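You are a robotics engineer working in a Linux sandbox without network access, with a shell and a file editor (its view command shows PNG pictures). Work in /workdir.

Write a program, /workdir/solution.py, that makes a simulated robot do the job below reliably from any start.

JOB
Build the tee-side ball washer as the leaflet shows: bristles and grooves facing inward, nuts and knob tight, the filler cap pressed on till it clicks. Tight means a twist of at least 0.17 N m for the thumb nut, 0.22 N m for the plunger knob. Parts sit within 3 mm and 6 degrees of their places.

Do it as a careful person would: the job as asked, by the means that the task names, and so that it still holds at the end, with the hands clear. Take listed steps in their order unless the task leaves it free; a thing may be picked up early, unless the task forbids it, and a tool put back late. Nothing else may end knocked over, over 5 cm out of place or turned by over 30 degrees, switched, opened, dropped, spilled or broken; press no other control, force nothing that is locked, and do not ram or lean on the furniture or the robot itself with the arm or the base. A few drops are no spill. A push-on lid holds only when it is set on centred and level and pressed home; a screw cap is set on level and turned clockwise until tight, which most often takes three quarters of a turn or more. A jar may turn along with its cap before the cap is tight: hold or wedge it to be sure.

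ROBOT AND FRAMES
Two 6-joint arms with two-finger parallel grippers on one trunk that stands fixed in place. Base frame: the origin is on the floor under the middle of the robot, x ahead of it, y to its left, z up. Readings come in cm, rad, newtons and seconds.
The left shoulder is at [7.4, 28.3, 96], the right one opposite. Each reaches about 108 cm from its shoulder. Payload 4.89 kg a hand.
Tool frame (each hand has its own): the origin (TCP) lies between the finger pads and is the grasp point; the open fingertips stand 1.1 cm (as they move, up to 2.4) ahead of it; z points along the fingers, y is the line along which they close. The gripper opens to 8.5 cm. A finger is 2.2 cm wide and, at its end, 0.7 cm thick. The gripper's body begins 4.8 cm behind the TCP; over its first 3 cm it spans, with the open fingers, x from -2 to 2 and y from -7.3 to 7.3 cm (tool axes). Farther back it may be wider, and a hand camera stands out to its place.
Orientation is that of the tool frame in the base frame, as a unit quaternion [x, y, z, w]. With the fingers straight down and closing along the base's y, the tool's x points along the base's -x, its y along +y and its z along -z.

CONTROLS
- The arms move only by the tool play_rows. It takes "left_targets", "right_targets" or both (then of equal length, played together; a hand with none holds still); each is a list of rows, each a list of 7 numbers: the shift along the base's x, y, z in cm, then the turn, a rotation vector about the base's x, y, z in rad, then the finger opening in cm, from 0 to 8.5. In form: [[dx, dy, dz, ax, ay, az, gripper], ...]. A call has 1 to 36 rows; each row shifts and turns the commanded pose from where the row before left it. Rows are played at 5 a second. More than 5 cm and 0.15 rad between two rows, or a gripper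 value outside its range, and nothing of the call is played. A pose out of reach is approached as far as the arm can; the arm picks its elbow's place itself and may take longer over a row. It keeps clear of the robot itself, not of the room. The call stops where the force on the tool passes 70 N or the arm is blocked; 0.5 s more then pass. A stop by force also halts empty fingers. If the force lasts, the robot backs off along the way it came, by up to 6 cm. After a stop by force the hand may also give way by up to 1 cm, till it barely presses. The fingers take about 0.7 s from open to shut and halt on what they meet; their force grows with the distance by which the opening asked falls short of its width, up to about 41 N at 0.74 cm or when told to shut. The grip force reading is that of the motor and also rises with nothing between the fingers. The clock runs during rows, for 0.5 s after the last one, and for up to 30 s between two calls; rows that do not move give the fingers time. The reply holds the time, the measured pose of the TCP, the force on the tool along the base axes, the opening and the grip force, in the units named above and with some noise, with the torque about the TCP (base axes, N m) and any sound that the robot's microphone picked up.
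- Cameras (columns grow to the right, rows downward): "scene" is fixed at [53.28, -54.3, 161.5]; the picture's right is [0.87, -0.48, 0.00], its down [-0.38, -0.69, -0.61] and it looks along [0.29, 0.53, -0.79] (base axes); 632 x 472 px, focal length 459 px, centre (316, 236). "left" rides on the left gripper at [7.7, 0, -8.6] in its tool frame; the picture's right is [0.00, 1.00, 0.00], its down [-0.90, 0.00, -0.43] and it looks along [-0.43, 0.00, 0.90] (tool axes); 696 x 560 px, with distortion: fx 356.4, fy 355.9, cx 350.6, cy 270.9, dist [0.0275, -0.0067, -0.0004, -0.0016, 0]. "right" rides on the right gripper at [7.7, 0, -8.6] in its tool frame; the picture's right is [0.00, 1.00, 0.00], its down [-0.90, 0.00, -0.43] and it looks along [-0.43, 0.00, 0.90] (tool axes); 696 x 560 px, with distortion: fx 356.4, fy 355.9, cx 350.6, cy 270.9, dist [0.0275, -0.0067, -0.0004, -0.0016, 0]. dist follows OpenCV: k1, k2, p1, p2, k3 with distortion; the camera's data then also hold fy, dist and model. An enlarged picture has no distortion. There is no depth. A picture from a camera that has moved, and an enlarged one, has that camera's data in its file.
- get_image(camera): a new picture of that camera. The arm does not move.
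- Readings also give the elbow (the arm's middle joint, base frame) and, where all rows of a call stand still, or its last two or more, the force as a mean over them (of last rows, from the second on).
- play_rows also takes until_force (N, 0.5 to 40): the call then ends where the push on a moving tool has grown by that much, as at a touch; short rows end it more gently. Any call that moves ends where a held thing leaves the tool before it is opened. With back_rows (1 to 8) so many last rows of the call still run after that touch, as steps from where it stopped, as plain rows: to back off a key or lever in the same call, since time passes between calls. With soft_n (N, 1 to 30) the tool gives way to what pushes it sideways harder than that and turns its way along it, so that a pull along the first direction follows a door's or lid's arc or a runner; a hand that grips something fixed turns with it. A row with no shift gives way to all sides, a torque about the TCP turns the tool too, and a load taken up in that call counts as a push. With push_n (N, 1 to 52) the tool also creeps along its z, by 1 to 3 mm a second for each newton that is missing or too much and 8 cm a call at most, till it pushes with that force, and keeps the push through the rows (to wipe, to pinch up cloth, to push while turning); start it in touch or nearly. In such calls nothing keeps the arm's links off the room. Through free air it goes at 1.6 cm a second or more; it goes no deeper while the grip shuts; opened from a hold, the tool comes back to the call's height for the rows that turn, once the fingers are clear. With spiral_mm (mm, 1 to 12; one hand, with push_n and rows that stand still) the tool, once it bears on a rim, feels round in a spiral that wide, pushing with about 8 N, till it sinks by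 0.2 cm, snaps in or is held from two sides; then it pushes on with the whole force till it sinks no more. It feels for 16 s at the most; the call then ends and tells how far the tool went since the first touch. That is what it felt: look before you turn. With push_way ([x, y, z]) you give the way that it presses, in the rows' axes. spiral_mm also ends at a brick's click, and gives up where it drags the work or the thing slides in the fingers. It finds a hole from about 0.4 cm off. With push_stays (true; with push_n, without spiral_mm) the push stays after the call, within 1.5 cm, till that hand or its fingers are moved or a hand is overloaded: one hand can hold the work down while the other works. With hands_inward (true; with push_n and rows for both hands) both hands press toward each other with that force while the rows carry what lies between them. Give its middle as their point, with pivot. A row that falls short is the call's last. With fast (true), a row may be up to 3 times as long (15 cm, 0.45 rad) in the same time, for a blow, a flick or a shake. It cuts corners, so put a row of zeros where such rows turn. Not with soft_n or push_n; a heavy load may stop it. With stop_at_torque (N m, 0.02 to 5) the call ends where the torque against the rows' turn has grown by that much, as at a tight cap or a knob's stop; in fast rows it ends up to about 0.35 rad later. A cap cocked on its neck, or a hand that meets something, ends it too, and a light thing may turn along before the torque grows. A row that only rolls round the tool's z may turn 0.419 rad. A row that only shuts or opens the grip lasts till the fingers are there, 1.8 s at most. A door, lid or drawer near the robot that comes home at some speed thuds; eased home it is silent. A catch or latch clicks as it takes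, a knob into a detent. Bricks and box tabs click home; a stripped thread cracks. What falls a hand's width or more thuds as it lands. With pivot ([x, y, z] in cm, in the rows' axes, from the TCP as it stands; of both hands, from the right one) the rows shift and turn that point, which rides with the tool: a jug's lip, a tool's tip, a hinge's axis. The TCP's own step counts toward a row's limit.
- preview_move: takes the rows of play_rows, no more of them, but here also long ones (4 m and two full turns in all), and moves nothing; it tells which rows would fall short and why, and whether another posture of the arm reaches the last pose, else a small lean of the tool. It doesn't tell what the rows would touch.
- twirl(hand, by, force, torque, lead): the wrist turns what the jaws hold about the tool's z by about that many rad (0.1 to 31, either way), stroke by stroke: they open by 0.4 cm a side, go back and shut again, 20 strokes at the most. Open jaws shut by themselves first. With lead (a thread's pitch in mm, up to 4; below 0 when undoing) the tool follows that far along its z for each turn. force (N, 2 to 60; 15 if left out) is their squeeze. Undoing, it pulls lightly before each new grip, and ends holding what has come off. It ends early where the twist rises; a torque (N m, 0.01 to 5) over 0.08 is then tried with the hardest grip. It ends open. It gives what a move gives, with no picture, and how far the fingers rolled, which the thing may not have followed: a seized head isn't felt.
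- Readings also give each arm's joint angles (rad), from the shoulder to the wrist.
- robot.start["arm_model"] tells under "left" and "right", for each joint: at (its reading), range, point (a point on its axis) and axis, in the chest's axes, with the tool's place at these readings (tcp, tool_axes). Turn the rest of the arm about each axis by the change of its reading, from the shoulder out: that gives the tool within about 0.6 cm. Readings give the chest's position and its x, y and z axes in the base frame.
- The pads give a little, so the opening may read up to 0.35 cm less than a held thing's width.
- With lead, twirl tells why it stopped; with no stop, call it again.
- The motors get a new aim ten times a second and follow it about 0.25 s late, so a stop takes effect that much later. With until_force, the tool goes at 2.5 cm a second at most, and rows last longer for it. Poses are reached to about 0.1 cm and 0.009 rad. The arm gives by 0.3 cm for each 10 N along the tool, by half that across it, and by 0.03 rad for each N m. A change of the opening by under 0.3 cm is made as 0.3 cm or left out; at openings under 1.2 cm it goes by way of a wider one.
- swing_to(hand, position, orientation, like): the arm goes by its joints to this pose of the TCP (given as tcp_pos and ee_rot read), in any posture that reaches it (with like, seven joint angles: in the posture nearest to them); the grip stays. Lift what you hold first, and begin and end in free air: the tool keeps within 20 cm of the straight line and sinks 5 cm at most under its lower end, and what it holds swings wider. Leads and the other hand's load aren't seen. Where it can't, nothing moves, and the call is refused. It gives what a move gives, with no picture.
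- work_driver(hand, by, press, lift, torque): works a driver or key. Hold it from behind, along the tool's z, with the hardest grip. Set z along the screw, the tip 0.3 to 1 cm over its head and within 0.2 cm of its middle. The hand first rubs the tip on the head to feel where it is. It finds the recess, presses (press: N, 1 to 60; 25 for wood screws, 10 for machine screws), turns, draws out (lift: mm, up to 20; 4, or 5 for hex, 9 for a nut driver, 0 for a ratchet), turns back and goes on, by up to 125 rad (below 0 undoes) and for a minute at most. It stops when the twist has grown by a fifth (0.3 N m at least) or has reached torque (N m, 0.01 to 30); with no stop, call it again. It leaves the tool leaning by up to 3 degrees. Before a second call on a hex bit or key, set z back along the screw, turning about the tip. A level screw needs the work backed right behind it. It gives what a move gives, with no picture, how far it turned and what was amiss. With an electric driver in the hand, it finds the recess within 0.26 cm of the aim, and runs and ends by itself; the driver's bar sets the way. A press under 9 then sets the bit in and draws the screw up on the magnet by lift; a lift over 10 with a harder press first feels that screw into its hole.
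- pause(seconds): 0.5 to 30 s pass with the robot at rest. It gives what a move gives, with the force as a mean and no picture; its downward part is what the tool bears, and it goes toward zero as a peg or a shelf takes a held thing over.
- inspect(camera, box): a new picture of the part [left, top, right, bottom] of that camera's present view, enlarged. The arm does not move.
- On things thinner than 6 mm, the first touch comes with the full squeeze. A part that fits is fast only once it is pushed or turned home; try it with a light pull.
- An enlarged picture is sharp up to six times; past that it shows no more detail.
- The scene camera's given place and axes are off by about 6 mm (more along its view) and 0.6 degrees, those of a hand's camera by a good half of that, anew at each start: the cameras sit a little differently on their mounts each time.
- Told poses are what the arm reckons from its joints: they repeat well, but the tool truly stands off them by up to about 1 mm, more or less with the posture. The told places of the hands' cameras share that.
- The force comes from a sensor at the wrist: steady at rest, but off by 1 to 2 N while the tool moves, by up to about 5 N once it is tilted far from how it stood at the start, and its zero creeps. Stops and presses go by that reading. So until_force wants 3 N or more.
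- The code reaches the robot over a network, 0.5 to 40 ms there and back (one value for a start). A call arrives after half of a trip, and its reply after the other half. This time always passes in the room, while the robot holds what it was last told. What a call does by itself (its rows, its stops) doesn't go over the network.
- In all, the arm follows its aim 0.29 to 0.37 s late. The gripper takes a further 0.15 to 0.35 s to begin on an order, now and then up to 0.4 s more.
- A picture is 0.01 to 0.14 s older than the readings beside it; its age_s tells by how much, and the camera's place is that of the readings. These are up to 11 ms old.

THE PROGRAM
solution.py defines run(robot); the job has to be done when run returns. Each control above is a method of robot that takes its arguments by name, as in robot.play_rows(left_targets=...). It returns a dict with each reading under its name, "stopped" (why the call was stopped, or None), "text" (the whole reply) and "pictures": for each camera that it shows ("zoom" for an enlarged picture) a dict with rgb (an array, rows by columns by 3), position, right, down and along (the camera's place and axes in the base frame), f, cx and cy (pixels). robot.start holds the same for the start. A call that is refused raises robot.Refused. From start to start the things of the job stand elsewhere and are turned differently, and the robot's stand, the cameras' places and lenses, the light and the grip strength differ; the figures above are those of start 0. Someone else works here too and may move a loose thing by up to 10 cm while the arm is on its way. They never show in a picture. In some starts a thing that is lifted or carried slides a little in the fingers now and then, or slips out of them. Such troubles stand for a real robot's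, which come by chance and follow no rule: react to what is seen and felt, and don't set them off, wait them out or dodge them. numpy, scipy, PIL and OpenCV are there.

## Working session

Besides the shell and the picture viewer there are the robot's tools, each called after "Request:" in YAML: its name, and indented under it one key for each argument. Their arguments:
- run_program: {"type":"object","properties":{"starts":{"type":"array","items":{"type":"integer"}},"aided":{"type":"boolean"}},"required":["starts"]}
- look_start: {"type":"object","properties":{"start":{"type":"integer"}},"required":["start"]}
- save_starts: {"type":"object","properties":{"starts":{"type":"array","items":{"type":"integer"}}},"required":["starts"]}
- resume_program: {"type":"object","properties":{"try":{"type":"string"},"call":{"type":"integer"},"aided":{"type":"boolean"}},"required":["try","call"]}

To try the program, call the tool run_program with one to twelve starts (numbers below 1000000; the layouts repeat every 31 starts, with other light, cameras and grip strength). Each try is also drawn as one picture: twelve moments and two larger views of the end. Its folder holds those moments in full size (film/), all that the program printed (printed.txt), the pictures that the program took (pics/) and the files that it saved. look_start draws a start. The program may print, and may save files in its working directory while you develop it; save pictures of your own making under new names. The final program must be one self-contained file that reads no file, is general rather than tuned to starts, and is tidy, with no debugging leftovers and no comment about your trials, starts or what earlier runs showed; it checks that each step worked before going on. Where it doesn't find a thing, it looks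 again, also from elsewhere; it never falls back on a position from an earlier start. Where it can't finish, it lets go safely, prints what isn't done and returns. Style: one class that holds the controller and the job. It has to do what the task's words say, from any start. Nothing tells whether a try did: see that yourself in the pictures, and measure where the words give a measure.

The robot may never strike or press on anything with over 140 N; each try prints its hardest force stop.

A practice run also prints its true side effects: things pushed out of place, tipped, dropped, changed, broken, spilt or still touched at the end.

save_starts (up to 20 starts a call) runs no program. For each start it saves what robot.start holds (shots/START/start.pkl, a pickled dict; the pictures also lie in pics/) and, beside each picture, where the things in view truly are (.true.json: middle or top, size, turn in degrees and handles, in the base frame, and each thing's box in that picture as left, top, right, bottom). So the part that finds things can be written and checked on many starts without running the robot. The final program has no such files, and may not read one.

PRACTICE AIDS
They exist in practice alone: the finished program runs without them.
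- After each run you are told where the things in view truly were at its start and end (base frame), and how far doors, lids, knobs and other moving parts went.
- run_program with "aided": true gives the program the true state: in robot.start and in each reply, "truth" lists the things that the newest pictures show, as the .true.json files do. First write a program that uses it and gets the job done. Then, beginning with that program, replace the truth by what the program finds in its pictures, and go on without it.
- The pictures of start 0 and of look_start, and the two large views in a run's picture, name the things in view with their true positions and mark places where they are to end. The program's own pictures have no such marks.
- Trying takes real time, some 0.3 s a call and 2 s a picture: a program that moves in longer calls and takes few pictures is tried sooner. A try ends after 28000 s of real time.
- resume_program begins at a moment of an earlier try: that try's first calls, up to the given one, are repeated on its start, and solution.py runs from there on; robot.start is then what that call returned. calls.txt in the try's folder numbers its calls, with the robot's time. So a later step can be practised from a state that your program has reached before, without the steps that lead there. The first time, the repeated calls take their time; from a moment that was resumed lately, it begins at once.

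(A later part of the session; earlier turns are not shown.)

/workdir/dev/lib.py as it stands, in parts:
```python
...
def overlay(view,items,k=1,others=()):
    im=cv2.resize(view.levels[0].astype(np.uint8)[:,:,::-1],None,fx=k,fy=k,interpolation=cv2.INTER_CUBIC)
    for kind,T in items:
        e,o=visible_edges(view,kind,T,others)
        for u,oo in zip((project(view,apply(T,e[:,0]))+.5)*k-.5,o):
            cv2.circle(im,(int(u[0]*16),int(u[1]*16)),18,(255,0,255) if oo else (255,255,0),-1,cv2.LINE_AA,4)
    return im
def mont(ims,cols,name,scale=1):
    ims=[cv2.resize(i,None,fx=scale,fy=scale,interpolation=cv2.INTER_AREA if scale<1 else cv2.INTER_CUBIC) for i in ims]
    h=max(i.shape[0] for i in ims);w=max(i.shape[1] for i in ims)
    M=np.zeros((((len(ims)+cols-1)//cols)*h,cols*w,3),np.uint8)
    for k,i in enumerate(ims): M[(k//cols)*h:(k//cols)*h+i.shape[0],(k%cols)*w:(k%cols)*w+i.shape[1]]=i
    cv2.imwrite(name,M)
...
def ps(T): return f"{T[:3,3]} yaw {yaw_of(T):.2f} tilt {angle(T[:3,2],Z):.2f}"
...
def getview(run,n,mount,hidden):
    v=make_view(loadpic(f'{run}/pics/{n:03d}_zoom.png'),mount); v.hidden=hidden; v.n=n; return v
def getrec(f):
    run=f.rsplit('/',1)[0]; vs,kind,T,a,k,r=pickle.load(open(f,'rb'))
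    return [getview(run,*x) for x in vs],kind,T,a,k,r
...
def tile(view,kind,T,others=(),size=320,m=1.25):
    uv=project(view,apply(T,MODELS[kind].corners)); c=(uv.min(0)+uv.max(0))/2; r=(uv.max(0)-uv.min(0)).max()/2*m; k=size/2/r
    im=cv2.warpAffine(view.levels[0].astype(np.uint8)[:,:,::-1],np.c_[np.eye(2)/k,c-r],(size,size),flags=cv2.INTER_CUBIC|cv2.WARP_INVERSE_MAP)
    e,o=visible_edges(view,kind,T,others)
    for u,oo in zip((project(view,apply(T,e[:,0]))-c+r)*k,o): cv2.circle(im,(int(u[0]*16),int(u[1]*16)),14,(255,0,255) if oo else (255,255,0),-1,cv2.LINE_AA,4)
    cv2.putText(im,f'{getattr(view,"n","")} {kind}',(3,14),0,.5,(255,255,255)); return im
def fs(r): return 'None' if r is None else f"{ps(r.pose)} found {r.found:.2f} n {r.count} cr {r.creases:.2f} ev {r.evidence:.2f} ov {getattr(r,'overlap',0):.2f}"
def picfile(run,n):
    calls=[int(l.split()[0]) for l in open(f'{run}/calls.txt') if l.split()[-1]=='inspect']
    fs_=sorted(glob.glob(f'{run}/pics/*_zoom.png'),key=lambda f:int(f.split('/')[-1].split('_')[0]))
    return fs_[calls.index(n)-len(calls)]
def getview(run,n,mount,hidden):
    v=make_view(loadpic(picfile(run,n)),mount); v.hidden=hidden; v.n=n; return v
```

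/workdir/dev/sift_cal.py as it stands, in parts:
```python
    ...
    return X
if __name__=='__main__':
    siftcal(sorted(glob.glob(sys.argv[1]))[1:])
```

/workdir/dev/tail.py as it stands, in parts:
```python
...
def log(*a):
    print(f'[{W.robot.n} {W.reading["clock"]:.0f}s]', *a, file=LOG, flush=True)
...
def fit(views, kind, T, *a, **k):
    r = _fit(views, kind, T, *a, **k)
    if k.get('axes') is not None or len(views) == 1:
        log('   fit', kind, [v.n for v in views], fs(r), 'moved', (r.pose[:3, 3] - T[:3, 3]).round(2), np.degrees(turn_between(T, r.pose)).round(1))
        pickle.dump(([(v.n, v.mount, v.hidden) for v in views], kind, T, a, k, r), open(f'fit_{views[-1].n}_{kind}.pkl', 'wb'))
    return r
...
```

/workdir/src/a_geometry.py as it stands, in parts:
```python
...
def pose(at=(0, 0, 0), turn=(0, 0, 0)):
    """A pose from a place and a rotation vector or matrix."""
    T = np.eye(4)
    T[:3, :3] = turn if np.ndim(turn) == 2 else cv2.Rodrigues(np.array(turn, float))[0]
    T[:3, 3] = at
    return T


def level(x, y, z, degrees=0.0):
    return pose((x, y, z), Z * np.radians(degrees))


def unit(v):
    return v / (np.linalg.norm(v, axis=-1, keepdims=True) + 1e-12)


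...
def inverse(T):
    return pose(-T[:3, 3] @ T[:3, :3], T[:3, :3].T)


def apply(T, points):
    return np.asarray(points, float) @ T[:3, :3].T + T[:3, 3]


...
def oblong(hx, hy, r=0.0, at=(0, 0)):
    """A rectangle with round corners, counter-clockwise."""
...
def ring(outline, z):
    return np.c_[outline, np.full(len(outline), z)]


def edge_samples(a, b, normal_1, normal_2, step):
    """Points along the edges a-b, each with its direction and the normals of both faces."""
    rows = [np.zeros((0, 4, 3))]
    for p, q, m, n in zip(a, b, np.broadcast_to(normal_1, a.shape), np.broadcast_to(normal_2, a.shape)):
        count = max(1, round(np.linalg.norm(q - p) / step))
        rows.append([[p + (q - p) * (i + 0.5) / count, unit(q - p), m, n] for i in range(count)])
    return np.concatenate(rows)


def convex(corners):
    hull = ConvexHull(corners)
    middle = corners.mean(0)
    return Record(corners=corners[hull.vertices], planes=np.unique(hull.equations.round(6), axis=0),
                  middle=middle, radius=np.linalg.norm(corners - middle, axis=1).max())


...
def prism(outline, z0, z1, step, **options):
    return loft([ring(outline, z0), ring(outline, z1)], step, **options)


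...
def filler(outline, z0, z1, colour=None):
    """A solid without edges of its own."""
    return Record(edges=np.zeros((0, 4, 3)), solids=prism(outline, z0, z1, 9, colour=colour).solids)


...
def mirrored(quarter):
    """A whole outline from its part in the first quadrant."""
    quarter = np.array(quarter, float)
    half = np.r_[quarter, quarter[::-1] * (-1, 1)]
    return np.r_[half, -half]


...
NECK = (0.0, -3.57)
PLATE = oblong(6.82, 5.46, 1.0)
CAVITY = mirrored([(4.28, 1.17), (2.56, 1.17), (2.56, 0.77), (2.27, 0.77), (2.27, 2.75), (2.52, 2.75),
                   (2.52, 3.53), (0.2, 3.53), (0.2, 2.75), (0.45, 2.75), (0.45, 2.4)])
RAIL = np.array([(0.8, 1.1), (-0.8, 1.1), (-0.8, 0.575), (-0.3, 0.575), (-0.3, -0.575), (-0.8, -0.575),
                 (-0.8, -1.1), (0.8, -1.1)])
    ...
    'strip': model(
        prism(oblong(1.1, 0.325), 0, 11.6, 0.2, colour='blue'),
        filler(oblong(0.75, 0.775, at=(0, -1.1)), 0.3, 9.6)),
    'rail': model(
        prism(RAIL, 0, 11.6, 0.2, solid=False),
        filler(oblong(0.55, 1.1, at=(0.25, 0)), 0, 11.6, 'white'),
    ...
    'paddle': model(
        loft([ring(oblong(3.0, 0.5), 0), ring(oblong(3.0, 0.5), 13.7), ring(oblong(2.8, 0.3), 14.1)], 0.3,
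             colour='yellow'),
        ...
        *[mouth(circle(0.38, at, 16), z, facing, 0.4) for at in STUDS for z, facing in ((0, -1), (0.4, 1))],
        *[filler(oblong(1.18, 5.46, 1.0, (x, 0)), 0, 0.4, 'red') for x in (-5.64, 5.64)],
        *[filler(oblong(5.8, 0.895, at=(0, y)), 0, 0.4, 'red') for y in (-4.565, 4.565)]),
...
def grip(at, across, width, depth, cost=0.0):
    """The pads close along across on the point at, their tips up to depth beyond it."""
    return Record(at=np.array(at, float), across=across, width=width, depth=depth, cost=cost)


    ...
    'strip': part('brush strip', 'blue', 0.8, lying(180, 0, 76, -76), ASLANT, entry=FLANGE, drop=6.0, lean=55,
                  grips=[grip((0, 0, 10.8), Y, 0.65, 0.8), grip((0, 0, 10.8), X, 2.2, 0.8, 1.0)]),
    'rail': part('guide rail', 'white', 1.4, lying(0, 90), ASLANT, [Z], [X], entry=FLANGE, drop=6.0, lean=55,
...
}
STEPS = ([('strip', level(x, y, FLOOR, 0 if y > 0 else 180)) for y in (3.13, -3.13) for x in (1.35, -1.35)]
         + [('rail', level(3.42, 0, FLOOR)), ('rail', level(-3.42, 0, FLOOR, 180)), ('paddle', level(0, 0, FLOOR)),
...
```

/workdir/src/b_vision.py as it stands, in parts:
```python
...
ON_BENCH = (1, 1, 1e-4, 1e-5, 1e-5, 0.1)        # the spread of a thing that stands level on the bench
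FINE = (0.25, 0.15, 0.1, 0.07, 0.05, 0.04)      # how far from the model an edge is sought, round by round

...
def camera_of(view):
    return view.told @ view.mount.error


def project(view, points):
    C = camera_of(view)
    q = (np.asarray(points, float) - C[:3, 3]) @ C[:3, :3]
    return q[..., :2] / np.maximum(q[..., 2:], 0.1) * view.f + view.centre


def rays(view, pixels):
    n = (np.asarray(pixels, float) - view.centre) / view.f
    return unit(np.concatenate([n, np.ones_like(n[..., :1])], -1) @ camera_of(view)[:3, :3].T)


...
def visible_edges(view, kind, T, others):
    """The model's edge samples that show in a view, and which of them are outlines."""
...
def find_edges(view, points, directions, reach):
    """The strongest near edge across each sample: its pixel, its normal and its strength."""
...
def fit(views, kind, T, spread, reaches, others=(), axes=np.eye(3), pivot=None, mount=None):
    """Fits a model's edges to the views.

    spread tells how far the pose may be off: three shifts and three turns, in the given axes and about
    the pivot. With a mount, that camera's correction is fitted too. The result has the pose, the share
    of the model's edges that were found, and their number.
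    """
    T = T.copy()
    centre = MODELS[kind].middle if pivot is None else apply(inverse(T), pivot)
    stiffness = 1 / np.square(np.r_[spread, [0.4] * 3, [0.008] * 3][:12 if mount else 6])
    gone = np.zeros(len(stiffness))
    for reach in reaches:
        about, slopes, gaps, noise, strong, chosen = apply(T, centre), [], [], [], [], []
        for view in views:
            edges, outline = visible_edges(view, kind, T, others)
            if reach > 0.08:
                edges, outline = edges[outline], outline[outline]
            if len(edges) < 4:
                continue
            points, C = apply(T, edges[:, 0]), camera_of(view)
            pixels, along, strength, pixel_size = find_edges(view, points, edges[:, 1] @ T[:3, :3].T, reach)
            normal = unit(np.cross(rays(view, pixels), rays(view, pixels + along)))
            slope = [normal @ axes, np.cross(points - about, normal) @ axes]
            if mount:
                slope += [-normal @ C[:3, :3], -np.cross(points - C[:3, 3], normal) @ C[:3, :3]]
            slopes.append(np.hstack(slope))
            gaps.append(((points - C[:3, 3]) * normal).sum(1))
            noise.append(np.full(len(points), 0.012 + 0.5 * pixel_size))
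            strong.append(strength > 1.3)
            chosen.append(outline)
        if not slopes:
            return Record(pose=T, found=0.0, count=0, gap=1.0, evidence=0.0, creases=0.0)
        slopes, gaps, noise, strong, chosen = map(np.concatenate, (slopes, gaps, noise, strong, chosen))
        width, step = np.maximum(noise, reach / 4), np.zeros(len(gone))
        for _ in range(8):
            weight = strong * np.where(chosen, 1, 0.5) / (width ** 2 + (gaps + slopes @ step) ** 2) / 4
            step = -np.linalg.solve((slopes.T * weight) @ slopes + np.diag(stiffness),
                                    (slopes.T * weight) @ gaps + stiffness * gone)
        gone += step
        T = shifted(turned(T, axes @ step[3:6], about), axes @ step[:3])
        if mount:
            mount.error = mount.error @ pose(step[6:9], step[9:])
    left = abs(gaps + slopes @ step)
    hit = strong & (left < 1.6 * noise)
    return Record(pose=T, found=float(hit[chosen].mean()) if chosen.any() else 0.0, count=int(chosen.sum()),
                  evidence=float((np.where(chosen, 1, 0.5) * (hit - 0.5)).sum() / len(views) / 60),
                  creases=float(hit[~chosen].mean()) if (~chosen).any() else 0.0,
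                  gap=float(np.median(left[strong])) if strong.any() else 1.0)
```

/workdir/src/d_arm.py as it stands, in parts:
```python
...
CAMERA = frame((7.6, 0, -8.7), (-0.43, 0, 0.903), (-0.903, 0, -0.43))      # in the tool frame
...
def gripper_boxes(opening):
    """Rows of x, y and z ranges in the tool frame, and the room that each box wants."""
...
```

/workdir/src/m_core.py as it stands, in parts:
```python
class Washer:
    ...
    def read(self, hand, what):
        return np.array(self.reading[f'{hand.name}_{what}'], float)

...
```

```bash
cd /workdir; cut -c1-260 runs/012_start12/log.txt | head -50; echo; grep -v "call play" runs/012_start0/log.txt | cut -c1-260 | tail -42
```

```text
[17 29s] calibrate right [74.4   4.81 74.  ] yaw -71.2 tilt 0.0 found 0.82 n 1651 cr 0.76 ev 2.02 ov 0.00 [-0.01  -0.058 -0.313] [  6.508 -10.041   5.699]
[28 51s] calibrate left [74.39  4.76 74.  ] yaw -70.4 tilt 0.0 found 0.83 n 1524 cr 0.76 ev 1.92 ov 0.00 [ 0.03  -0.064 -0.453] [ 3.067 -2.002 -1.806]
[32 55s] stock 3.5s [2, 3, 5, 6] tub [74.4  4.8 81.5] -70/0; block [74.4 34.2 76. ] -91/0; cover [ 66.5 -13.7  75.5] -87/0; gasket [ 94.1 -13.   74.5] -124/6; knob [ 94.1 -42.9  75.8] 0/11; bumper [ 82.1 -44.9  74.4] 13/2; cap [ 66.2 -43.3  74.8] -2/174; nut [
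[32 55s] SAVED bearings
[32 55s] stand [74.394  4.755] -> [69.  6.] [] cost 2.9 0.0s
[34 62s]    fit tub [34] [74.42  4.83 73.98] yaw -70.5 tilt 0.1 found 0.89 n 285 cr 0.96 ev 2.17 ov 0.00 moved [ 0.03  0.08 -0.02] [ 0.1  0.  -0. ]
[35 66s]    call play_rows left {'until_force': 8} [70.71, 3.55, 85.26] F [0.6, 0.7, 0.7] T [-0.1, 0.08, 0.02] op 4.65 gf 0.0 
[37 71s]    call play_rows left {'until_force': 25} [65.59, 4.74, 85.23] F [5.0, -1.7, 0.6] T [-0.03, -0.14, -0.39] op 3.0 gf 28.7 
[49 94s] calibrate left [69.52  5.42 74.  ] yaw -75.1 tilt 0.0 found 0.87 n 1544 cr 0.75 ev 2.11 ov 0.00 [ 0.023 -0.044 -0.473] [ 2.95  -2.879  1.534]
[49 94s] stand [69.518  5.425] -> [69.518  5.425] [] cost 0.0 0.0s
[49 94s] SAVED near
[49 94s] STEP strip
[49 94s]   picks strip left tool [78.58 26.69 87.15] yaw 89.5 tilt 180.0 w 0.65 op 2.65 cost 1.8 then {'seat': '[72.89  4.93 75.2 ] yaw -75.1 tilt 0.0', 'height': 1.0, 'cost': 1.31} 0.5s
[51 98s]    fit strip [51] [78.7  26.89 74.62] yaw -91.4 tilt 1.0 found 0.84 n 107 cr 0.00 ev 0.60 ov 0.00 moved [0.13 0.19 0.02] [-0.2 -1.  -0.8]
[52 100s]    call play_rows left {'until_force': 7} [78.46, 26.95, 87.13] F [0.1, -0.5, 1.3] T [0.07, 0.03, 0.01] op 2.63 gf 0.0 
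[54 104s]   took strip [78.41, 26.95, 92.17] F [0.3, 0.2, -0.3] T [-0.02, 0.04, 0.0] op 0.67 gf 28.5 
[54 104s] SAVED fetched
[55 104s]    fit strip [55] [78.73 27.25 79.67] yaw -91.2 tilt 2.1 found 0.94 n 106 cr 0.00 ev 0.77 ov 0.00 moved [0.11 0.36 0.01] [ 1.7 -0.5 -0.1]
[55 104s]   in_hand [ 0.338  0.098 12.501] [ -1.7  -0.4 -57.3] op 0.67
[57 107s]    fit strip [57] [72.9   4.87 90.57] yaw -75.1 tilt 0.1 found 0.89 n 104 cr 0.00 ev 0.67 ov 0.00 moved [-0.03 -0.04  0.01] [-0.1  0.   0.2]
[57 107s]   in_hand [ 0.303  0.055 12.488] [ -1.6  -0.4 -57.3] op 0.67
[58 107s]    fit tub [58] [69.5   5.5  73.95] yaw -75.0 tilt 0.1 found 0.93 n 297 cr 0.57 ev 2.15 ov 0.00 moved [-0.02  0.07 -0.05] [ 0.1 -0.1  0.1]
[61 112s]    call play_rows left {'until_force': 5} [72.85, 5.07, 98.29] F [0.4, -0.7, 1.5] T [0.08, 0.03, 0.01] op 0.67 gf 28.4 stopped in row 9 (left hand): the force on the tool changed by as much as was asked; the commanded pose now lies on the row's line,
[65 117s]    call play_rows left {'until_force': 5} [72.9, 5.16, 98.27] F [0.2, 0.5, 1.9] T [-0.05, 0.05, -0.01] op 0.67 gf 28.5 stopped in row 9 (left hand): the force on the tool changed by as much as was asked; the commanded pose now lies on the row's line,
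[68 121s]    call play_rows left {'until_force': 5} [72.78, 5.0, 98.3] F [1.2, -0.1, 2.4] T [0.03, 0.11, 0.01] op 0.67 gf 28.1 stopped in row 7 (left hand): the force on the tool changed by as much as was asked; the commanded pose now lies on the row's line, a
[72 126s]    call play_rows left {'until_force': 5} [72.94, 5.05, 98.31] F [0.0, 0.3, 1.9] T [-0.05, -0.01, 0.01] op 0.67 gf 29.0 stopped in row 9 (left hand): the force on the tool changed by as much as was asked; the commanded pose now lies on the row's line
[77 132s]    call play_rows left {'until_force': 5} [72.92, 4.95, 98.29] F [0.8, 0.7, 0.9] T [-0.1, 0.06, 0.01] op 0.67 gf 28.5 stopped in row 9 (left hand): the force on the tool changed by as much as was asked; the commanded pose now lies on the row's line, 
[80 137s]    call play_rows left {'until_force': 5} [72.79, 5.03, 98.29] F [0.0, 0.1, 1.5] T [-0.02, -0.05, 0.01] op 0.67 gf 28.8 stopped in row 9 (left hand): the force on the tool changed by as much as was asked; the commanded pose now lies on the row's line
[83 141s]    call play_rows left {'until_force': 5} [73.0, 5.1, 98.3] F [-0.4, 0.3, 2.7] T [-0.06, -0.07, 0.01] op 0.67 gf 28.7 stopped in row 8 (left hand): the force on the tool changed by as much as was asked; the commanded pose now lies on the row's line, 
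[86 145s]    call play_rows left {'until_force': 5} [72.87, 4.91, 98.3] F [0.3, 0.5, 1.1] T [-0.07, 0.04, 0.01] op 0.67 gf 28.8 stopped in row 9 (left hand): the force on the tool changed by as much as was asked; the commanded pose now lies on the row's line, 
[89 149s]    call play_rows left {'until_force': 5} [72.99, 4.92, 98.31] F [0.6, 0.0, 1.7] T [0.01, 0.06, 0.01] op 0.67 gf 29.1 stopped in row 9 (left hand): the force on the tool changed by as much as was asked; the commanded pose now lies on the row's line, 
[92 153s]    call play_rows left {'until_force': 5} [73.01, 5.27, 98.28] F [0.9, 0.2, 1.8] T [-0.05, 0.09, 0.0] op 0.67 gf 28.9 stopped in row 8 (left hand): the force on the tool changed by as much as was asked; the commanded pose now lies on the row's line, 
[95 158s]    call play_rows left {'until_force': 5} [72.86, 5.06, 98.29] F [0.9, -0.7, 1.7] T [0.1, 0.08, 0.01] op 0.67 gf 28.8 stopped in row 9 (left hand): the force on the tool changed by as much as was asked; the commanded pose now lies on the row's line, 
[98 162s]    call play_rows left {'until_force': 5} [73.14, 5.11, 98.3] F [0.5, 0.1, 2.1] T [-0.01, 0.13, 0.01] op 0.67 gf 28.6 stopped in row 8 (left hand): the force on the tool changed by as much as was asked; the commanded pose now lies on the row's line, 
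[101 166s]    call play_rows left {'until_force': 5} [73.03, 4.94, 98.29] F [0.6, 0.1, 1.8] T [-0.01, 0.03, 0.01] op 0.67 gf 28.7 stopped in row 9 (left hand): the force on the tool changed by as much as was asked; the commanded pose now lies on the row's line
[104 170s]    call play_rows left {'until_force': 5} [72.81, 5.19, 98.27] F [0.8, -0.1, 1.9] T [0.0, 0.06, 0.0] op 0.67 gf 28.3 stopped in row 9 (left hand): the force on the tool changed by as much as was asked; the commanded pose now lies on the row's line, 
[108 175s]    call play_rows left {'until_force': 5} [73.01, 5.33, 98.29] F [-0.5, -0.3, 1.6] T [0.03, -0.13, 0.02] op 0.67 gf 28.5 stopped in row 8 (left hand): the force on the tool changed by as much as was asked; the commanded pose now lies on the row's li
[112 180s]    call play_rows left {'until_force': 5} [72.74, 5.19, 98.27] F [-0.7, -0.1, 1.9] T [0.02, -0.11, 0.01] op 0.67 gf 28.9 stopped in row 8 (left hand): the force on the tool changed by as much as was asked; the commanded pose now lies on the row's li
[115 184s]    call play_rows left {'until_force': 5} [73.15, 5.23, 98.34] F [-0.1, -0.3, 1.3] T [0.06, -0.04, 0.02] op 0.67 gf 28.8 stopped in row 9 (left hand): the force on the tool changed by as much as was asked; the commanded pose now lies on the row's li
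[119 190s]    call play_rows left {'until_force': 5} [72.82, 4.93, 98.29] F [0.3, -0.2, 2.2] T [0.03, 0.01, 0.02] op 0.67 gf 28.4 stopped in row 8 (left hand): the force on the tool changed by as much as was asked; the commanded pose now lies on the row's line
[124 196s]    call play_rows left {'until_force': 5} [73.22, 5.08, 98.33] F [0.0, -0.4, 1.0] T [0.05, 0.01, 0.01] op 0.67 gf 28.6 stopped in row 8 (left hand): the force on the tool changed by as much as was asked; the commanded pose now lies on the row's line
[129 202s]    call play_rows left {'until_force': 5} [72.99, 4.98, 98.28] F [-0.2, 1.0, 1.0] T [-0.13, -0.02, 0.01] op 0.67 gf 29.2 stopped in row 9 (left hand): the force on the tool changed by as much as was asked; the commanded pose now lies on the row's li
[133 207s]    call play_rows left {'until_force': 5} [73.15, 5.01, 98.3] F [0.2, 0.1, 1.1] T [-0.01, -0.02, 0.01] op 0.67 gf 29.5 stopped in row 9 (left hand): the force on the tool changed by as much as was asked; the commanded pose now lies on the row's line
[136 211s]    call play_rows left {'until_force': 5} [72.78, 5.22, 98.26] F [0.7, -0.4, 2.1] T [0.08, 0.1, 0.0] op 0.67 gf 29.2 stopped in row 8 (left hand): the force on the tool changed by as much as was asked; the commanded pose now lies on the row's line, 
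[140 216s]    call play_rows left {'until_force': 5} [73.08, 5.26, 98.28] F [0.1, 0.2, 1.3] T [-0.04, 0.01, 0.01] op 0.67 gf 29.3 stopped in row 9 (left hand): the force on the tool changed by as much as was asked; the commanded pose now lies on the row's line
[143 221s]    call play_rows left {'until_force': 5} [72.86, 4.93, 98.3] F [-0.4, 0.4, 1.2] T [-0.07, -0.09, 0.01] op 0.67 gf 29.1 stopped in row 8 (left hand): the force on the tool changed by as much as was asked; the commanded pose now lies on the row's lin
[146 225s]    call play_rows left {'until_force': 5} [73.24, 4.99, 98.33] F [0.2, 0.2, 1.8] T [-0.02, 0.01, 0.01] op 0.67 gf 28.5 stopped in row 8 (left hand): the force on the tool changed by as much as was asked; the commanded pose now lies on the row's line
[147 226s] Traceback (most recent call last):
  File "solution.py", line 1642, in run
    w.slip_on(hand,way,0.7)

[17 30s] calibrate right [86.81 19.86 74.  ] yaw 176.8 tilt 0.0 found 0.75 n 1586 cr 0.74 ev 1.51 ov 0.00 [ 0.348 -0.213 -0.084] [ 1.225 -0.532  5.812]
[28 52s] calibrate left [86.85 19.96 74.  ] yaw 177.0 tilt 0.0 found 0.80 n 1558 cr 0.80 ev 1.79 ov 0.00 [-0.044 -0.019  0.114] [3.032 9.642 7.433]
[32 56s] stock 3.7s [2, 3, 5, 6] tub [86.9 20.  81.5] 177/0; block [70.  39.7 76. ] -91/0; cover [66.5 -2.5 75.7] -31/0; gasket [91.8 -8.8 75. ] 9/6; knob [ 76.  -36.9  76. ] -1/5; bumper [ 87.6 -28.8  75.4] 118/5; cap [ 69.  -33.2  74.7] -1/4; nut [62.9 18.  
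[32 56s] SAVED bearings
[32 56s] stand [86.85  19.962] -> [70.5  4.5] ['cover', 'nut'] cost 8.3 0.0s
[37 68s]    recognise cover [35, 37] [66.49 -2.6  74.11] yaw -31.4 tilt 0.2 found 0.89 n 533 cr 0.92 ev 2.28 ov 0.80 0.4s
[37 68s]   picks cover left tool [66.47 -2.61 78.46] yaw 148.6 tilt 179.8 w 2.6 op 3.3 cost 4.2 then {'rest': '[88.  62.4 74. ] yaw 28.6 tilt 0.0', 'lift': 0.0, 'cost': 2.29} 21.6s
[40 97s]    fit cover [40] [66.5  -2.62 74.07] yaw -31.2 tilt 0.8 found 0.91 n 212 cr 0.92 ev 1.85 ov 0.00 moved [ 0.01 -0.01 -0.03] [ 0.6 -0.2  0.2]
[43 102s]   took cover [66.48, -2.63, 80.93] F [0.0, 0.3, -1.6] T [-0.07, 0.03, 0.04] op 2.57 gf 41.0 
[44 102s]    fit cover [44] [66.51 -2.65 76.53] yaw -31.1 tilt 0.8 found 0.94 n 174 cr 0.94 ev 1.70 ov 0.00 moved [-0.02 -0.04 -0.03] [ 0.2 -0.1 -0. ]
[44 102s]   in_hand [-0.009 -0.048  4.403] [ -0.3  -0.2 -57.3] op 2.57
[48 115s] stand [86.85  19.962] -> [70.5  4.5] ['nut'] cost 6.8 0.0s
[53 125s]    recognise nut [51, 53] [81.99  4.78 74.13] yaw -0.8 tilt 0.4 found 0.91 n 128 cr 1.00 ev 0.56 ov 0.74 0.2s
[53 125s]   picks nut left tool [82.    4.8  76.81] yaw 164.2 tilt 179.6 w 2.28 op 4.279999999999999 cost 1.1 then {'rest': '[86.4 40.  74. ] yaw 29.2 tilt 0.0', 'lift': 0.0, 'cost': 1.09} 4.3s
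[56 138s]    fit nut [56] [81.97  4.76 74.12] yaw -0.4 tilt 0.3 found 0.83 n 64 cr 0.97 ev 0.47 ov 0.00 moved [-0.02 -0.02 -0.  ] [0.2 0.1 0.4]
[59 144s]   took nut [81.97, 4.77, 79.3] F [0.3, 0.3, -0.4] T [-0.05, 0.08, 0.02] op 2.26 gf 40.7 
[60 144s]    fit nut [60] [81.99  4.67 76.55] yaw -0.5 tilt 0.4 found 0.82 n 51 cr 0.93 ev 0.38 ov 0.00 moved [ 0.07 -0.1  -0.02] [-0.1 -0.2 -0. ]
[60 144s]   in_hand [-0.038 -0.073  2.748] [ -0.2   0.  -57.3] op 2.26
[64 155s] stand [86.85  19.962] -> [70.5  4.5] [] cost 5.3 0.0s
[66 158s]    fit tub [66] [86.84 19.92 73.98] yaw 177.1 tilt 0.1 found 0.84 n 280 cr 0.75 ev 1.73 ov 0.00 moved [-0.01 -0.04 -0.02] [-0.   0.1  0. ]
[82 196s]    EXC in calibrate RuntimeError('the tub does not show clearly')
[82 196s] Traceback (most recent call last):
  File "solution.py", line 1637, in run
    w.bring_tub_near(); save_state('near')
    ~~~~~~~~~~~~~~~~^^
  File "solution.py", line 1491, in bring_tub_near
    self.draw_tub(stand.place)
    ~~~~~~~~~~~~~^^^^^^^^^^^^^
  File "solution.py", line 1461, in draw_tub
    self.calibrate(hand)
    ~~~~~~~~~~~~~~^^^^^^
  File "solution.py", line 1589, in g
    try: r = f(self, *a, **k)
             ~^^^^^^^^^^^^^^^
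  File "solution.py", line 1223, in calibrate
    raise RuntimeError('the tub does not show clearly')
RuntimeError: the tub does not show clearly
```

```bash
cd /workdir; cat > dev/v5.py <<'E'
exec(open('/workdir/dev/lib.py').read())
V,kind,T,a,k,r=getrec('runs/012_start12/fit_58_tub.pkl')
v=V[0]
V2,k2,T2,a2,kk,r2=getrec('runs/012_start12/fit_57_strip.pkl')
im=overlay(v,[('tub',r.pose),('strip',r2.pose)],2)
uv=(project(v,apply(r.pose,(0,0,11.8)))*2).astype(int)
a=im[max(0,uv[1]-420):uv[1]+380,uv[0]-400:uv[0]+400]
b=overlay(V2[0],[('strip',r2.pose)],1.43)[:,200:800]
mont([a,b],2,'pics/m.png')
E
python dev/v5.py
```

```text
(no output)
```

View /workdir/pics/m.png

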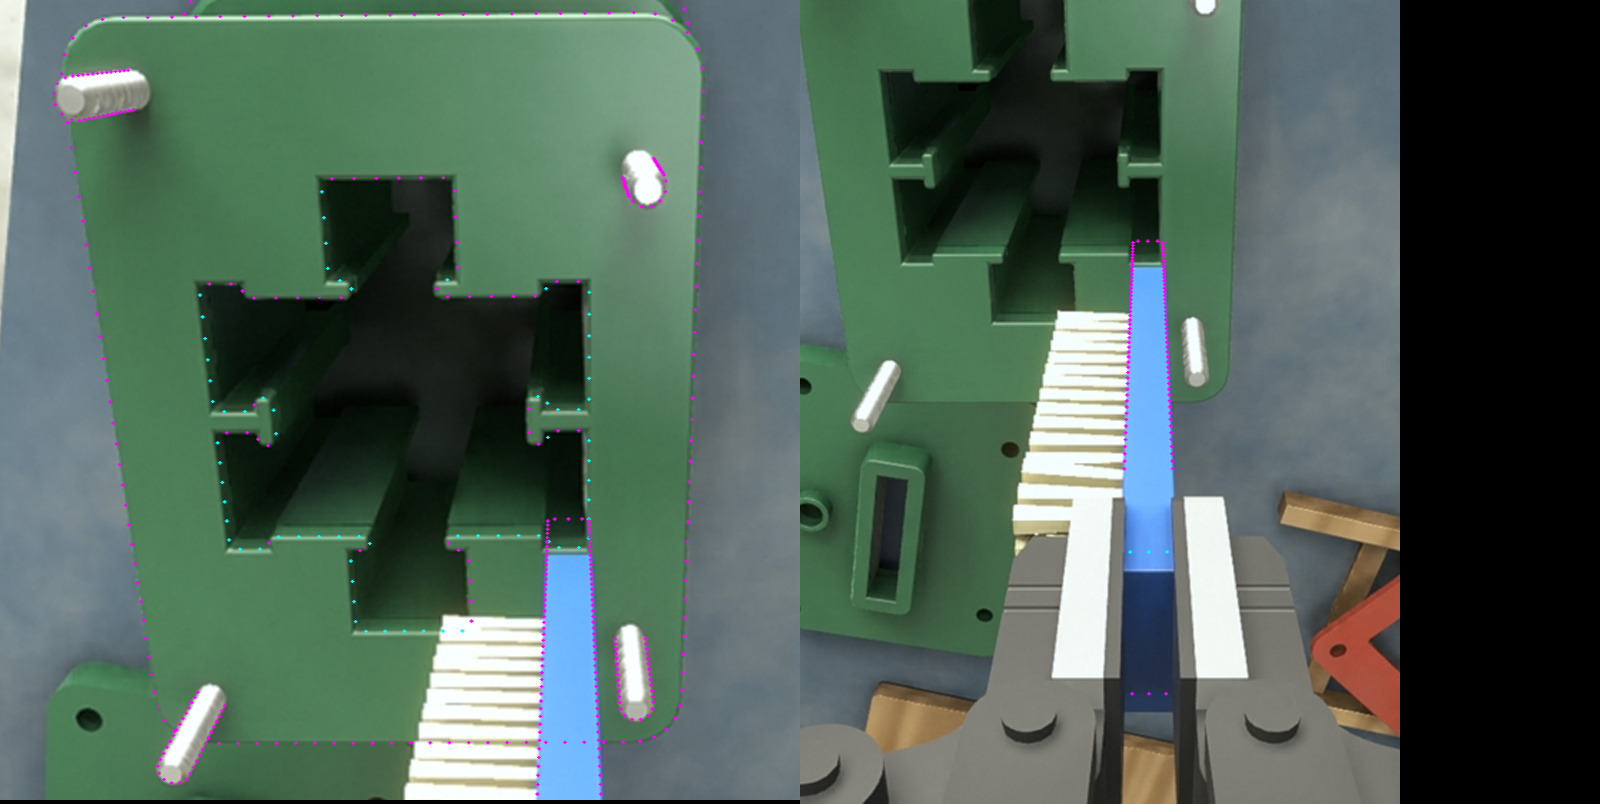

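```bash
cd /workdir; cat > dev/v6.py <<'E'
exec(open('/workdir/dev/lib.py').read())
import re
from scipy.optimize import least_squares
def calsets(run):
    calls=[int(l.split()[0]) for l in open(f'{run}/calls.txt') if l.split()[-1]=='inspect']
    for l in open(f'{run}/log.txt'):
        m=re.match(r'\[(\d+) \d+s\] calibrate (\w+) \[(.*?)\] yaw (\S+)',l)
        if m:
            n=int(m[1]); i=calls.index(n); M=Record(error=np.eye(4)); V=[]
            for c in calls[i-4:i+1]:
                v=getview(run,c,M,[]); v.hidden=[([convex(c) for c in gripper_boxes(8.5).corners[5:]],v.told@inverse(CAMERA),0.06)]; V.append(v)
            yield V,M,level(*map(float,m[3].split()),float(m[4]))
if __name__=='__main__':
  acc={}
  for run in sorted(glob.glob('runs/012_*')):
    for V,M,T in calsets(run):
        r=fit(V,'tub',T,ON_BENCH,(0.7,0.5,0.35)+FINE+(0.04,),mount=M); print(run,fs(r),M.error[:3,3])
        for v in V:
            e,o=visible_edges(v,'tub',r.pose,[]); P=apply(r.pose,e[:,0]); C=camera_of(v)
            px,al,st,sz=find_edges(v,P,e[:,1]@r.pose[:3,:3].T,0.1)
            nrm=unit(np.cross(rays(v,px),rays(v,px+al))); g=((P-C[:3,3])*nrm).sum(1)
            out=np.sign((((e[:,2]+e[:,3])@r.pose[:3,:3].T)*nrm).sum(1)); d=-g*out
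            for ee,oo,dd,ss in zip(e,o,d,st):
                if ss<2: continue
                p=ee[0]; 
                if p[2]>11.9: key=('stud',round(p[0]/1.3),round(p[1]/4),'top' if p[2]>14.95 else 'side')
                elif abs(ee[1][2])>.5: key=('vert',round(p[2]/6))
                elif abs(ee[1][0])>.999: key=('y',round(abs(p[1]),2),round(p[2],1),bool(oo))
                elif abs(ee[1][1])>.999: key=('x',round(abs(p[0]),2),round(p[2],1),bool(oo))
                else: key=('corner',round(p[2],1),bool(oo))
                acc.setdefault(key,[]).append(dd)
  for k in sorted(acc,key=str):
    a=np.array(acc[k])
    if len(a)>20: print(k,len(a),'median out %.3f iqr %.3f'%(np.median(a),np.subtract(*np.percentile(a,[75,25]))))
E
python dev/v6.py
```

```text
runs/012_start0 [86.81  19.855 74.   ] yaw 176.83 tilt 0.00 found 0.75 n 1586 cr 0.75 ev 1.52 ov 0.00 [ 0.347 -0.212 -0.084]
runs/012_start0 [86.85  19.962 74.   ] yaw 177.02 tilt 0.00 found 0.80 n 1560 cr 0.80 ev 1.79 ov 0.00 [-0.045 -0.018  0.114]
runs/012_start12 [74.402  4.815 74.   ] yaw -71.18 tilt 0.00 found 0.82 n 1651 cr 0.76 ev 2.01 ov 0.00 [-0.01  -0.057 -0.313]
runs/012_start12 [74.394  4.755 74.   ] yaw -70.45 tilt 0.00 found 0.84 n 1524 cr 0.76 ev 1.93 ov 0.00 [ 0.029 -0.064 -0.453]
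runs/012_start12 [69.518  5.425 74.   ] yaw -75.10 tilt 0.00 found 0.87 n 1544 cr 0.75 ev 2.10 ov 0.00 [ 0.022 -0.044 -0.473]
runs/012_start17 [72.315  9.794 74.   ] yaw -8.82 tilt 0.00 found 0.87 n 1542 cr 0.88 ev 2.23 ov 0.00 [-0.06   0.005 -0.163]
runs/012_start17 [72.273  9.794 74.   ] yaw -8.24 tilt 0.00 found 0.89 n 1497 cr 0.81 ev 2.17 ov 0.00 [0.027 0.096 0.228]
runs/012_start17 [70.51  4.75 74.  ] yaw -7.99 tilt 0.00 found 0.88 n 1502 cr 0.83 ev 2.15 ov 0.00 [0.035 0.073 0.213]
('corner', np.float64(0.0), True) 67 median out -0.020 iqr 0.086
('corner', np.float64(1.0), False) 72 median out -0.027 iqr 0.080
('corner', np.float64(1.0), True) 62 median out -0.058 iqr 0.094
('corner', np.float64(11.0), True) 117 median out -0.022 iqr 0.039
('corner', np.float64(11.8), False) 123 median out -0.014 iqr 0.047
('corner', np.float64(11.8), True) 536 median out -0.005 iqr 0.038
('stud', -3, 1, 'side') 631 median out -0.004 iqr 0.032
('stud', -3, 1, 'top') 143 median out 0.000 iqr 0.050
('stud', -4, -1, 'side') 595 median out -0.008 iqr 0.033
('stud', -4, -1, 'top') 122 median out -0.008 iqr 0.047
('stud', -4, 1, 'side') 365 median out -0.009 iqr 0.030
('stud', -4, 1, 'top') 127 median out -0.013 iqr 0.032
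('stud', -5, -1, 'side') 420 median out 0.002 iqr 0.031
('stud', -5, -1, 'top') 113 median out -0.002 iqr 0.034
('stud', 3, 1, 'side') 675 median out -0.005 iqr 0.028
('stud', 3, 1, 'top') 131 median out -0.005 iqr 0.036
('stud', 4, -1, 'side') 609 median out -0.012 iqr 0.030
('stud', 4, -1, 'top') 125 median out -0.010 iqr 0.034
('stud', 4, 1, 'side') 337 median out -0.015 iqr 0.026
('stud', 4, 1, 'top') 126 median out -0.006 iqr 0.036
('stud', 5, -1, 'side') 391 median out -0.008 iqr 0.032
('stud', 5, -1, 'top') 134 median out -0.006 iqr 0.042
('vert', 0) 24 median out -0.038 iqr 0.090
('vert', 2) 75 median out -0.010 iqr 0.034
('x', np.float64(0.2), np.float64(11.8), False) 156 median out -0.014 iqr 0.042
('x', np.float64(0.2), np.float64(11.8), True) 155 median out -0.020 iqr 0.025
('x', np.float64(0.45), np.float64(11.8), False) 76 median out -0.004 iqr 0.036
('x', np.float64(0.45), np.float64(11.8), True) 80 median out -0.017 iqr 0.026
('x', np.float64(2.27), np.float64(11.8), False) 528 median out -0.005 iqr 0.036
('x', np.float64(2.27), np.float64(11.8), True) 266 median out -0.003 iqr 0.031
('x', np.float64(2.52), np.float64(11.8), False) 215 median out -0.019 iqr 0.040
('x', np.float64(2.52), np.float64(11.8), True) 103 median out -0.006 iqr 0.029
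('x', np.float64(2.56), np.float64(11.8), False) 52 median out -0.027 iqr 0.039
('x', np.float64(2.56), np.float64(11.8), True) 103 median out -0.018 iqr 0.024
('x', np.float64(4.28), np.float64(11.8), False) 371 median out -0.012 iqr 0.038
('x', np.float64(4.28), np.float64(11.8), True) 108 median out 0.004 iqr 0.036
('x', np.float64(6.82), np.float64(11.0), True) 283 median out -0.026 iqr 0.028
('x', np.float64(6.82), np.float64(11.8), False) 292 median out -0.017 iqr 0.044
('x', np.float64(6.82), np.float64(11.8), True) 1373 median out -0.013 iqr 0.033
('x', np.float64(7.5), np.float64(0.0), True) 86 median out 0.002 iqr 0.041
('x', np.float64(7.5), np.float64(1.0), False) 101 median out 0.026 iqr 0.089
('x', np.float64(7.5), np.float64(1.0), True) 55 median out -0.023 iqr 0.054
('y', np.float64(0.77), np.float64(11.8), False) 85 median out -0.002 iqr 0.056
('y', np.float64(0.77), np.float64(11.8), True) 70 median out -0.019 iqr 0.061
('y', np.float64(1.17), np.float64(11.8), False) 355 median out -0.001 iqr 0.062
('y', np.float64(1.17), np.float64(11.8), True) 261 median out -0.017 iqr 0.064
('y', np.float64(2.4), np.float64(11.8), False) 100 median out -0.018 iqr 0.052
('y', np.float64(2.4), np.float64(11.8), True) 50 median out -0.038 iqr 0.033
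('y', np.float64(2.75), np.float64(11.8), False) 79 median out -0.024 iqr 0.053
('y', np.float64(2.75), np.float64(11.8), True) 153 median out -0.033 iqr 0.059
('y', np.float64(3.53), np.float64(11.8), False) 647 median out -0.001 iqr 0.056
('y', np.float64(3.53), np.float64(11.8), True) 283 median out -0.026 iqr 0.056
('y', np.float64(5.46), np.float64(11.0), True) 353 median out -0.019 iqr 0.050
('y', np.float64(5.46), np.float64(11.8), False) 352 median out -0.029 iqr 0.042
('y', np.float64(5.46), np.float64(11.8), True) 1855 median out -0.006 iqr 0.046
('y', np.float64(6.0), np.float64(0.0), True) 144 median out -0.022 iqr 0.053
('y', np.float64(6.0), np.float64(1.0), False) 130 median out -0.019 iqr 0.089
('y', np.float64(6.0), np.float64(1.0), True) 167 median out -0.014 iqr 0.083
```

```bash
cd /workdir; python - <<'E'
p='src/a_geometry.py'; s=open(p).read()
s=s.replace("count = max(1, round(np.linalg.norm(q - p) / step))","count = int(np.clip(round(np.linalg.norm(q - p) / step), 1, 14))")
s=s.replace("PLATE = oblong(6.82, 5.46, 1.0)","PLATE = oblong(6.8, 5.45, 1.0)")
s=s.replace('''CAVITY = mirrored([(4.28, 1.17), (2.56, 1.17), (2.56, 0.77), (2.27, 0.77), (2.27, 2.75), (2.52, 2.75),
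                   (2.52, 3.53), (0.2, 3.53), (0.2, 2.75), (0.45, 2.75), (0.45, 2.4)])''','''CAVITY = mirrored([(4.28, 1.18), (2.54, 1.18), (2.54, 0.78), (2.27, 0.78), (2.27, 2.72), (2.53, 2.72),
                   (2.53, 3.54), (0.19, 3.54), (0.19, 2.72), (0.44, 2.72), (0.44, 2.42)])''')
s=s.replace("prism(oblong(1.1, 0.325), 0, 11.6, 0.2, colour='blue')","prism(oblong(1.1, 0.35), 0, 11.6, 0.1, colour='blue')")
s=s.replace("filler(oblong(0.75, 0.775, at=(0, -1.1)), 0.3, 9.6)","filler(oblong(0.75, 0.75, at=(0, -1.1)), 0.3, 9.6)")
s=s.replace("prism(RAIL, 0, 11.6, 0.2, solid=False)","prism(RAIL, 0, 11.6, 0.15, solid=False)")
s=s.replace("ring(oblong(2.8, 0.3), 14.1)], 0.3,","ring(oblong(2.8, 0.3), 14.1)], 0.15,")
s=s.replace("grip((0, 0, 10.8), Y, 0.65, 0.8)","grip((0, 0, 10.8), Y, 0.7, 0.8)")
s=s.replace("for x in (1.35, -1.35)]","for x in (1.36, -1.36)]")
s=s.replace("oblong(1.18, 5.46, 1.0, (x, 0))","oblong(1.17, 5.45, 1.0, (x, 0))").replace("(-5.64, 5.64)","(-5.63, 5.63)")
open(p,'w').write(s)
p='src/b_vision.py'; s=open(p).read()
s=s.replace("stiffness = 1 / np.square(np.r_[spread, [0.4] * 3, [0.008] * 3][:12 if mount else 6])","stiffness = 1 / np.square(np.r_[spread, SWELL, [0.4] * 3, [0.008] * 3][:13 if mount else 7])")
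s=s.replace("""            slope = [normal @ axes, np.cross(points - about, normal) @ axes]
""","""            outward = np.sign(((edges[:, 2] + edges[:, 3]) @ T[:3, :3].T * normal).sum(1)) * outline
            slope = [normal @ axes, np.cross(points - about, normal) @ axes, outward[:, None]]
""")
s=s.replace("""        gone += step
""","""        gone += step
        gone[6] = 0
""")
s=s.replace("pose(step[6:9], step[9:])","pose(step[7:10], step[10:])")
s=s.replace("FINE = (","SWELL = 0.012                                   # how far outlines may seem to lie outside or inside\nFINE = (")
open(p,'w').write(s)
E
cat > dev/v7.py <<'E'
exec(open('/workdir/dev/lib.py').read())
ims=[]
for run in ('runs/012_start12','runs/012_start17'):
  for f in sorted(glob.glob(run+'/fit_*strip.pkl'),key=lambda f:int(f.split('_')[-2])):
    V,kind,T,a,k,r=getrec(f); a=list(a)
    if len(a)>3: a[0]=(0.2, 0.05, 0.05, 0.012, 0.04, 0.015); a[1]=(0.9,0.6,0.4)+FINE
    r2=fit(V,kind,T,*a,**k); print(f,ps(T),'|',fs(r2))
    if len(a)>3:
        tool=V[0].told@inverse(CAMERA); print('   ',(inverse(tool)@r2.pose)[:3,3],np.degrees((inverse(tool)@r2.pose)[:3,2]))
    ims.append(tile(V[0],kind,r2.pose,size=400,m=1.15))
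mont(ims,3,'pics/m.png')
E
python dev/v7.py
```

```text
runs/012_start12/fit_51_strip.pkl [78.578 26.695 74.6  ] yaw -90.53 tilt 0.00 | [78.686 26.667 74.614] yaw -91.51 tilt 1.06 found 1.00 n 55 cr 1.00 ev 0.49 ov 0.00
runs/012_start12/fit_55_strip.pkl [78.621 26.888 79.665] yaw -91.14 tilt 0.98 | [78.698 27.661 79.689] yaw -91.20 tilt 3.96 found 0.72 n 32 cr 0.00 ev 0.10 ov 0.00
    [ 0.759  0.158 12.503] [ -3.823  -0.24  -57.168]
runs/012_start12/fit_57_strip.pkl [72.929  4.911 90.554] yaw -75.31 tilt 0.24 | [73.023  4.395 90.576] yaw -75.13 tilt 0.85 found 1.00 n 35 cr 1.00 ev 0.32 ov 0.00
    [-0.187  0.175 12.502] [ -0.563  -0.308 -57.292]
runs/012_start17/fit_67_strip.pkl [73.327 28.64  74.6  ] yaw -128.13 tilt 0.00 | [73.432 28.511 74.613] yaw -128.76 tilt 0.96 found 1.00 n 55 cr 1.00 ev 0.49 ov 0.00
runs/012_start17/fit_74_strip.pkl [73.517 28.685 79.585] yaw -128.41 tilt 0.77 | [73.32  28.478 79.595] yaw -128.22 tilt 0.81 found 1.00 n 35 cr 1.00 ev 0.32 ov 0.00
    [-0.19   0.111 12.583] [ -0.24   -0.03  -57.295]
runs/012_start17/fit_76_strip.pkl [72.288  7.622 90.521] yaw -8.03 tilt 0.13 | [72.747  7.631 90.551] yaw -8.19 tilt 0.87 found 1.00 n 35 cr 1.00 ev 0.32 ov 0.00
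    [-0.196  0.139 12.593] [ -0.353  -0.35  -57.294]
```

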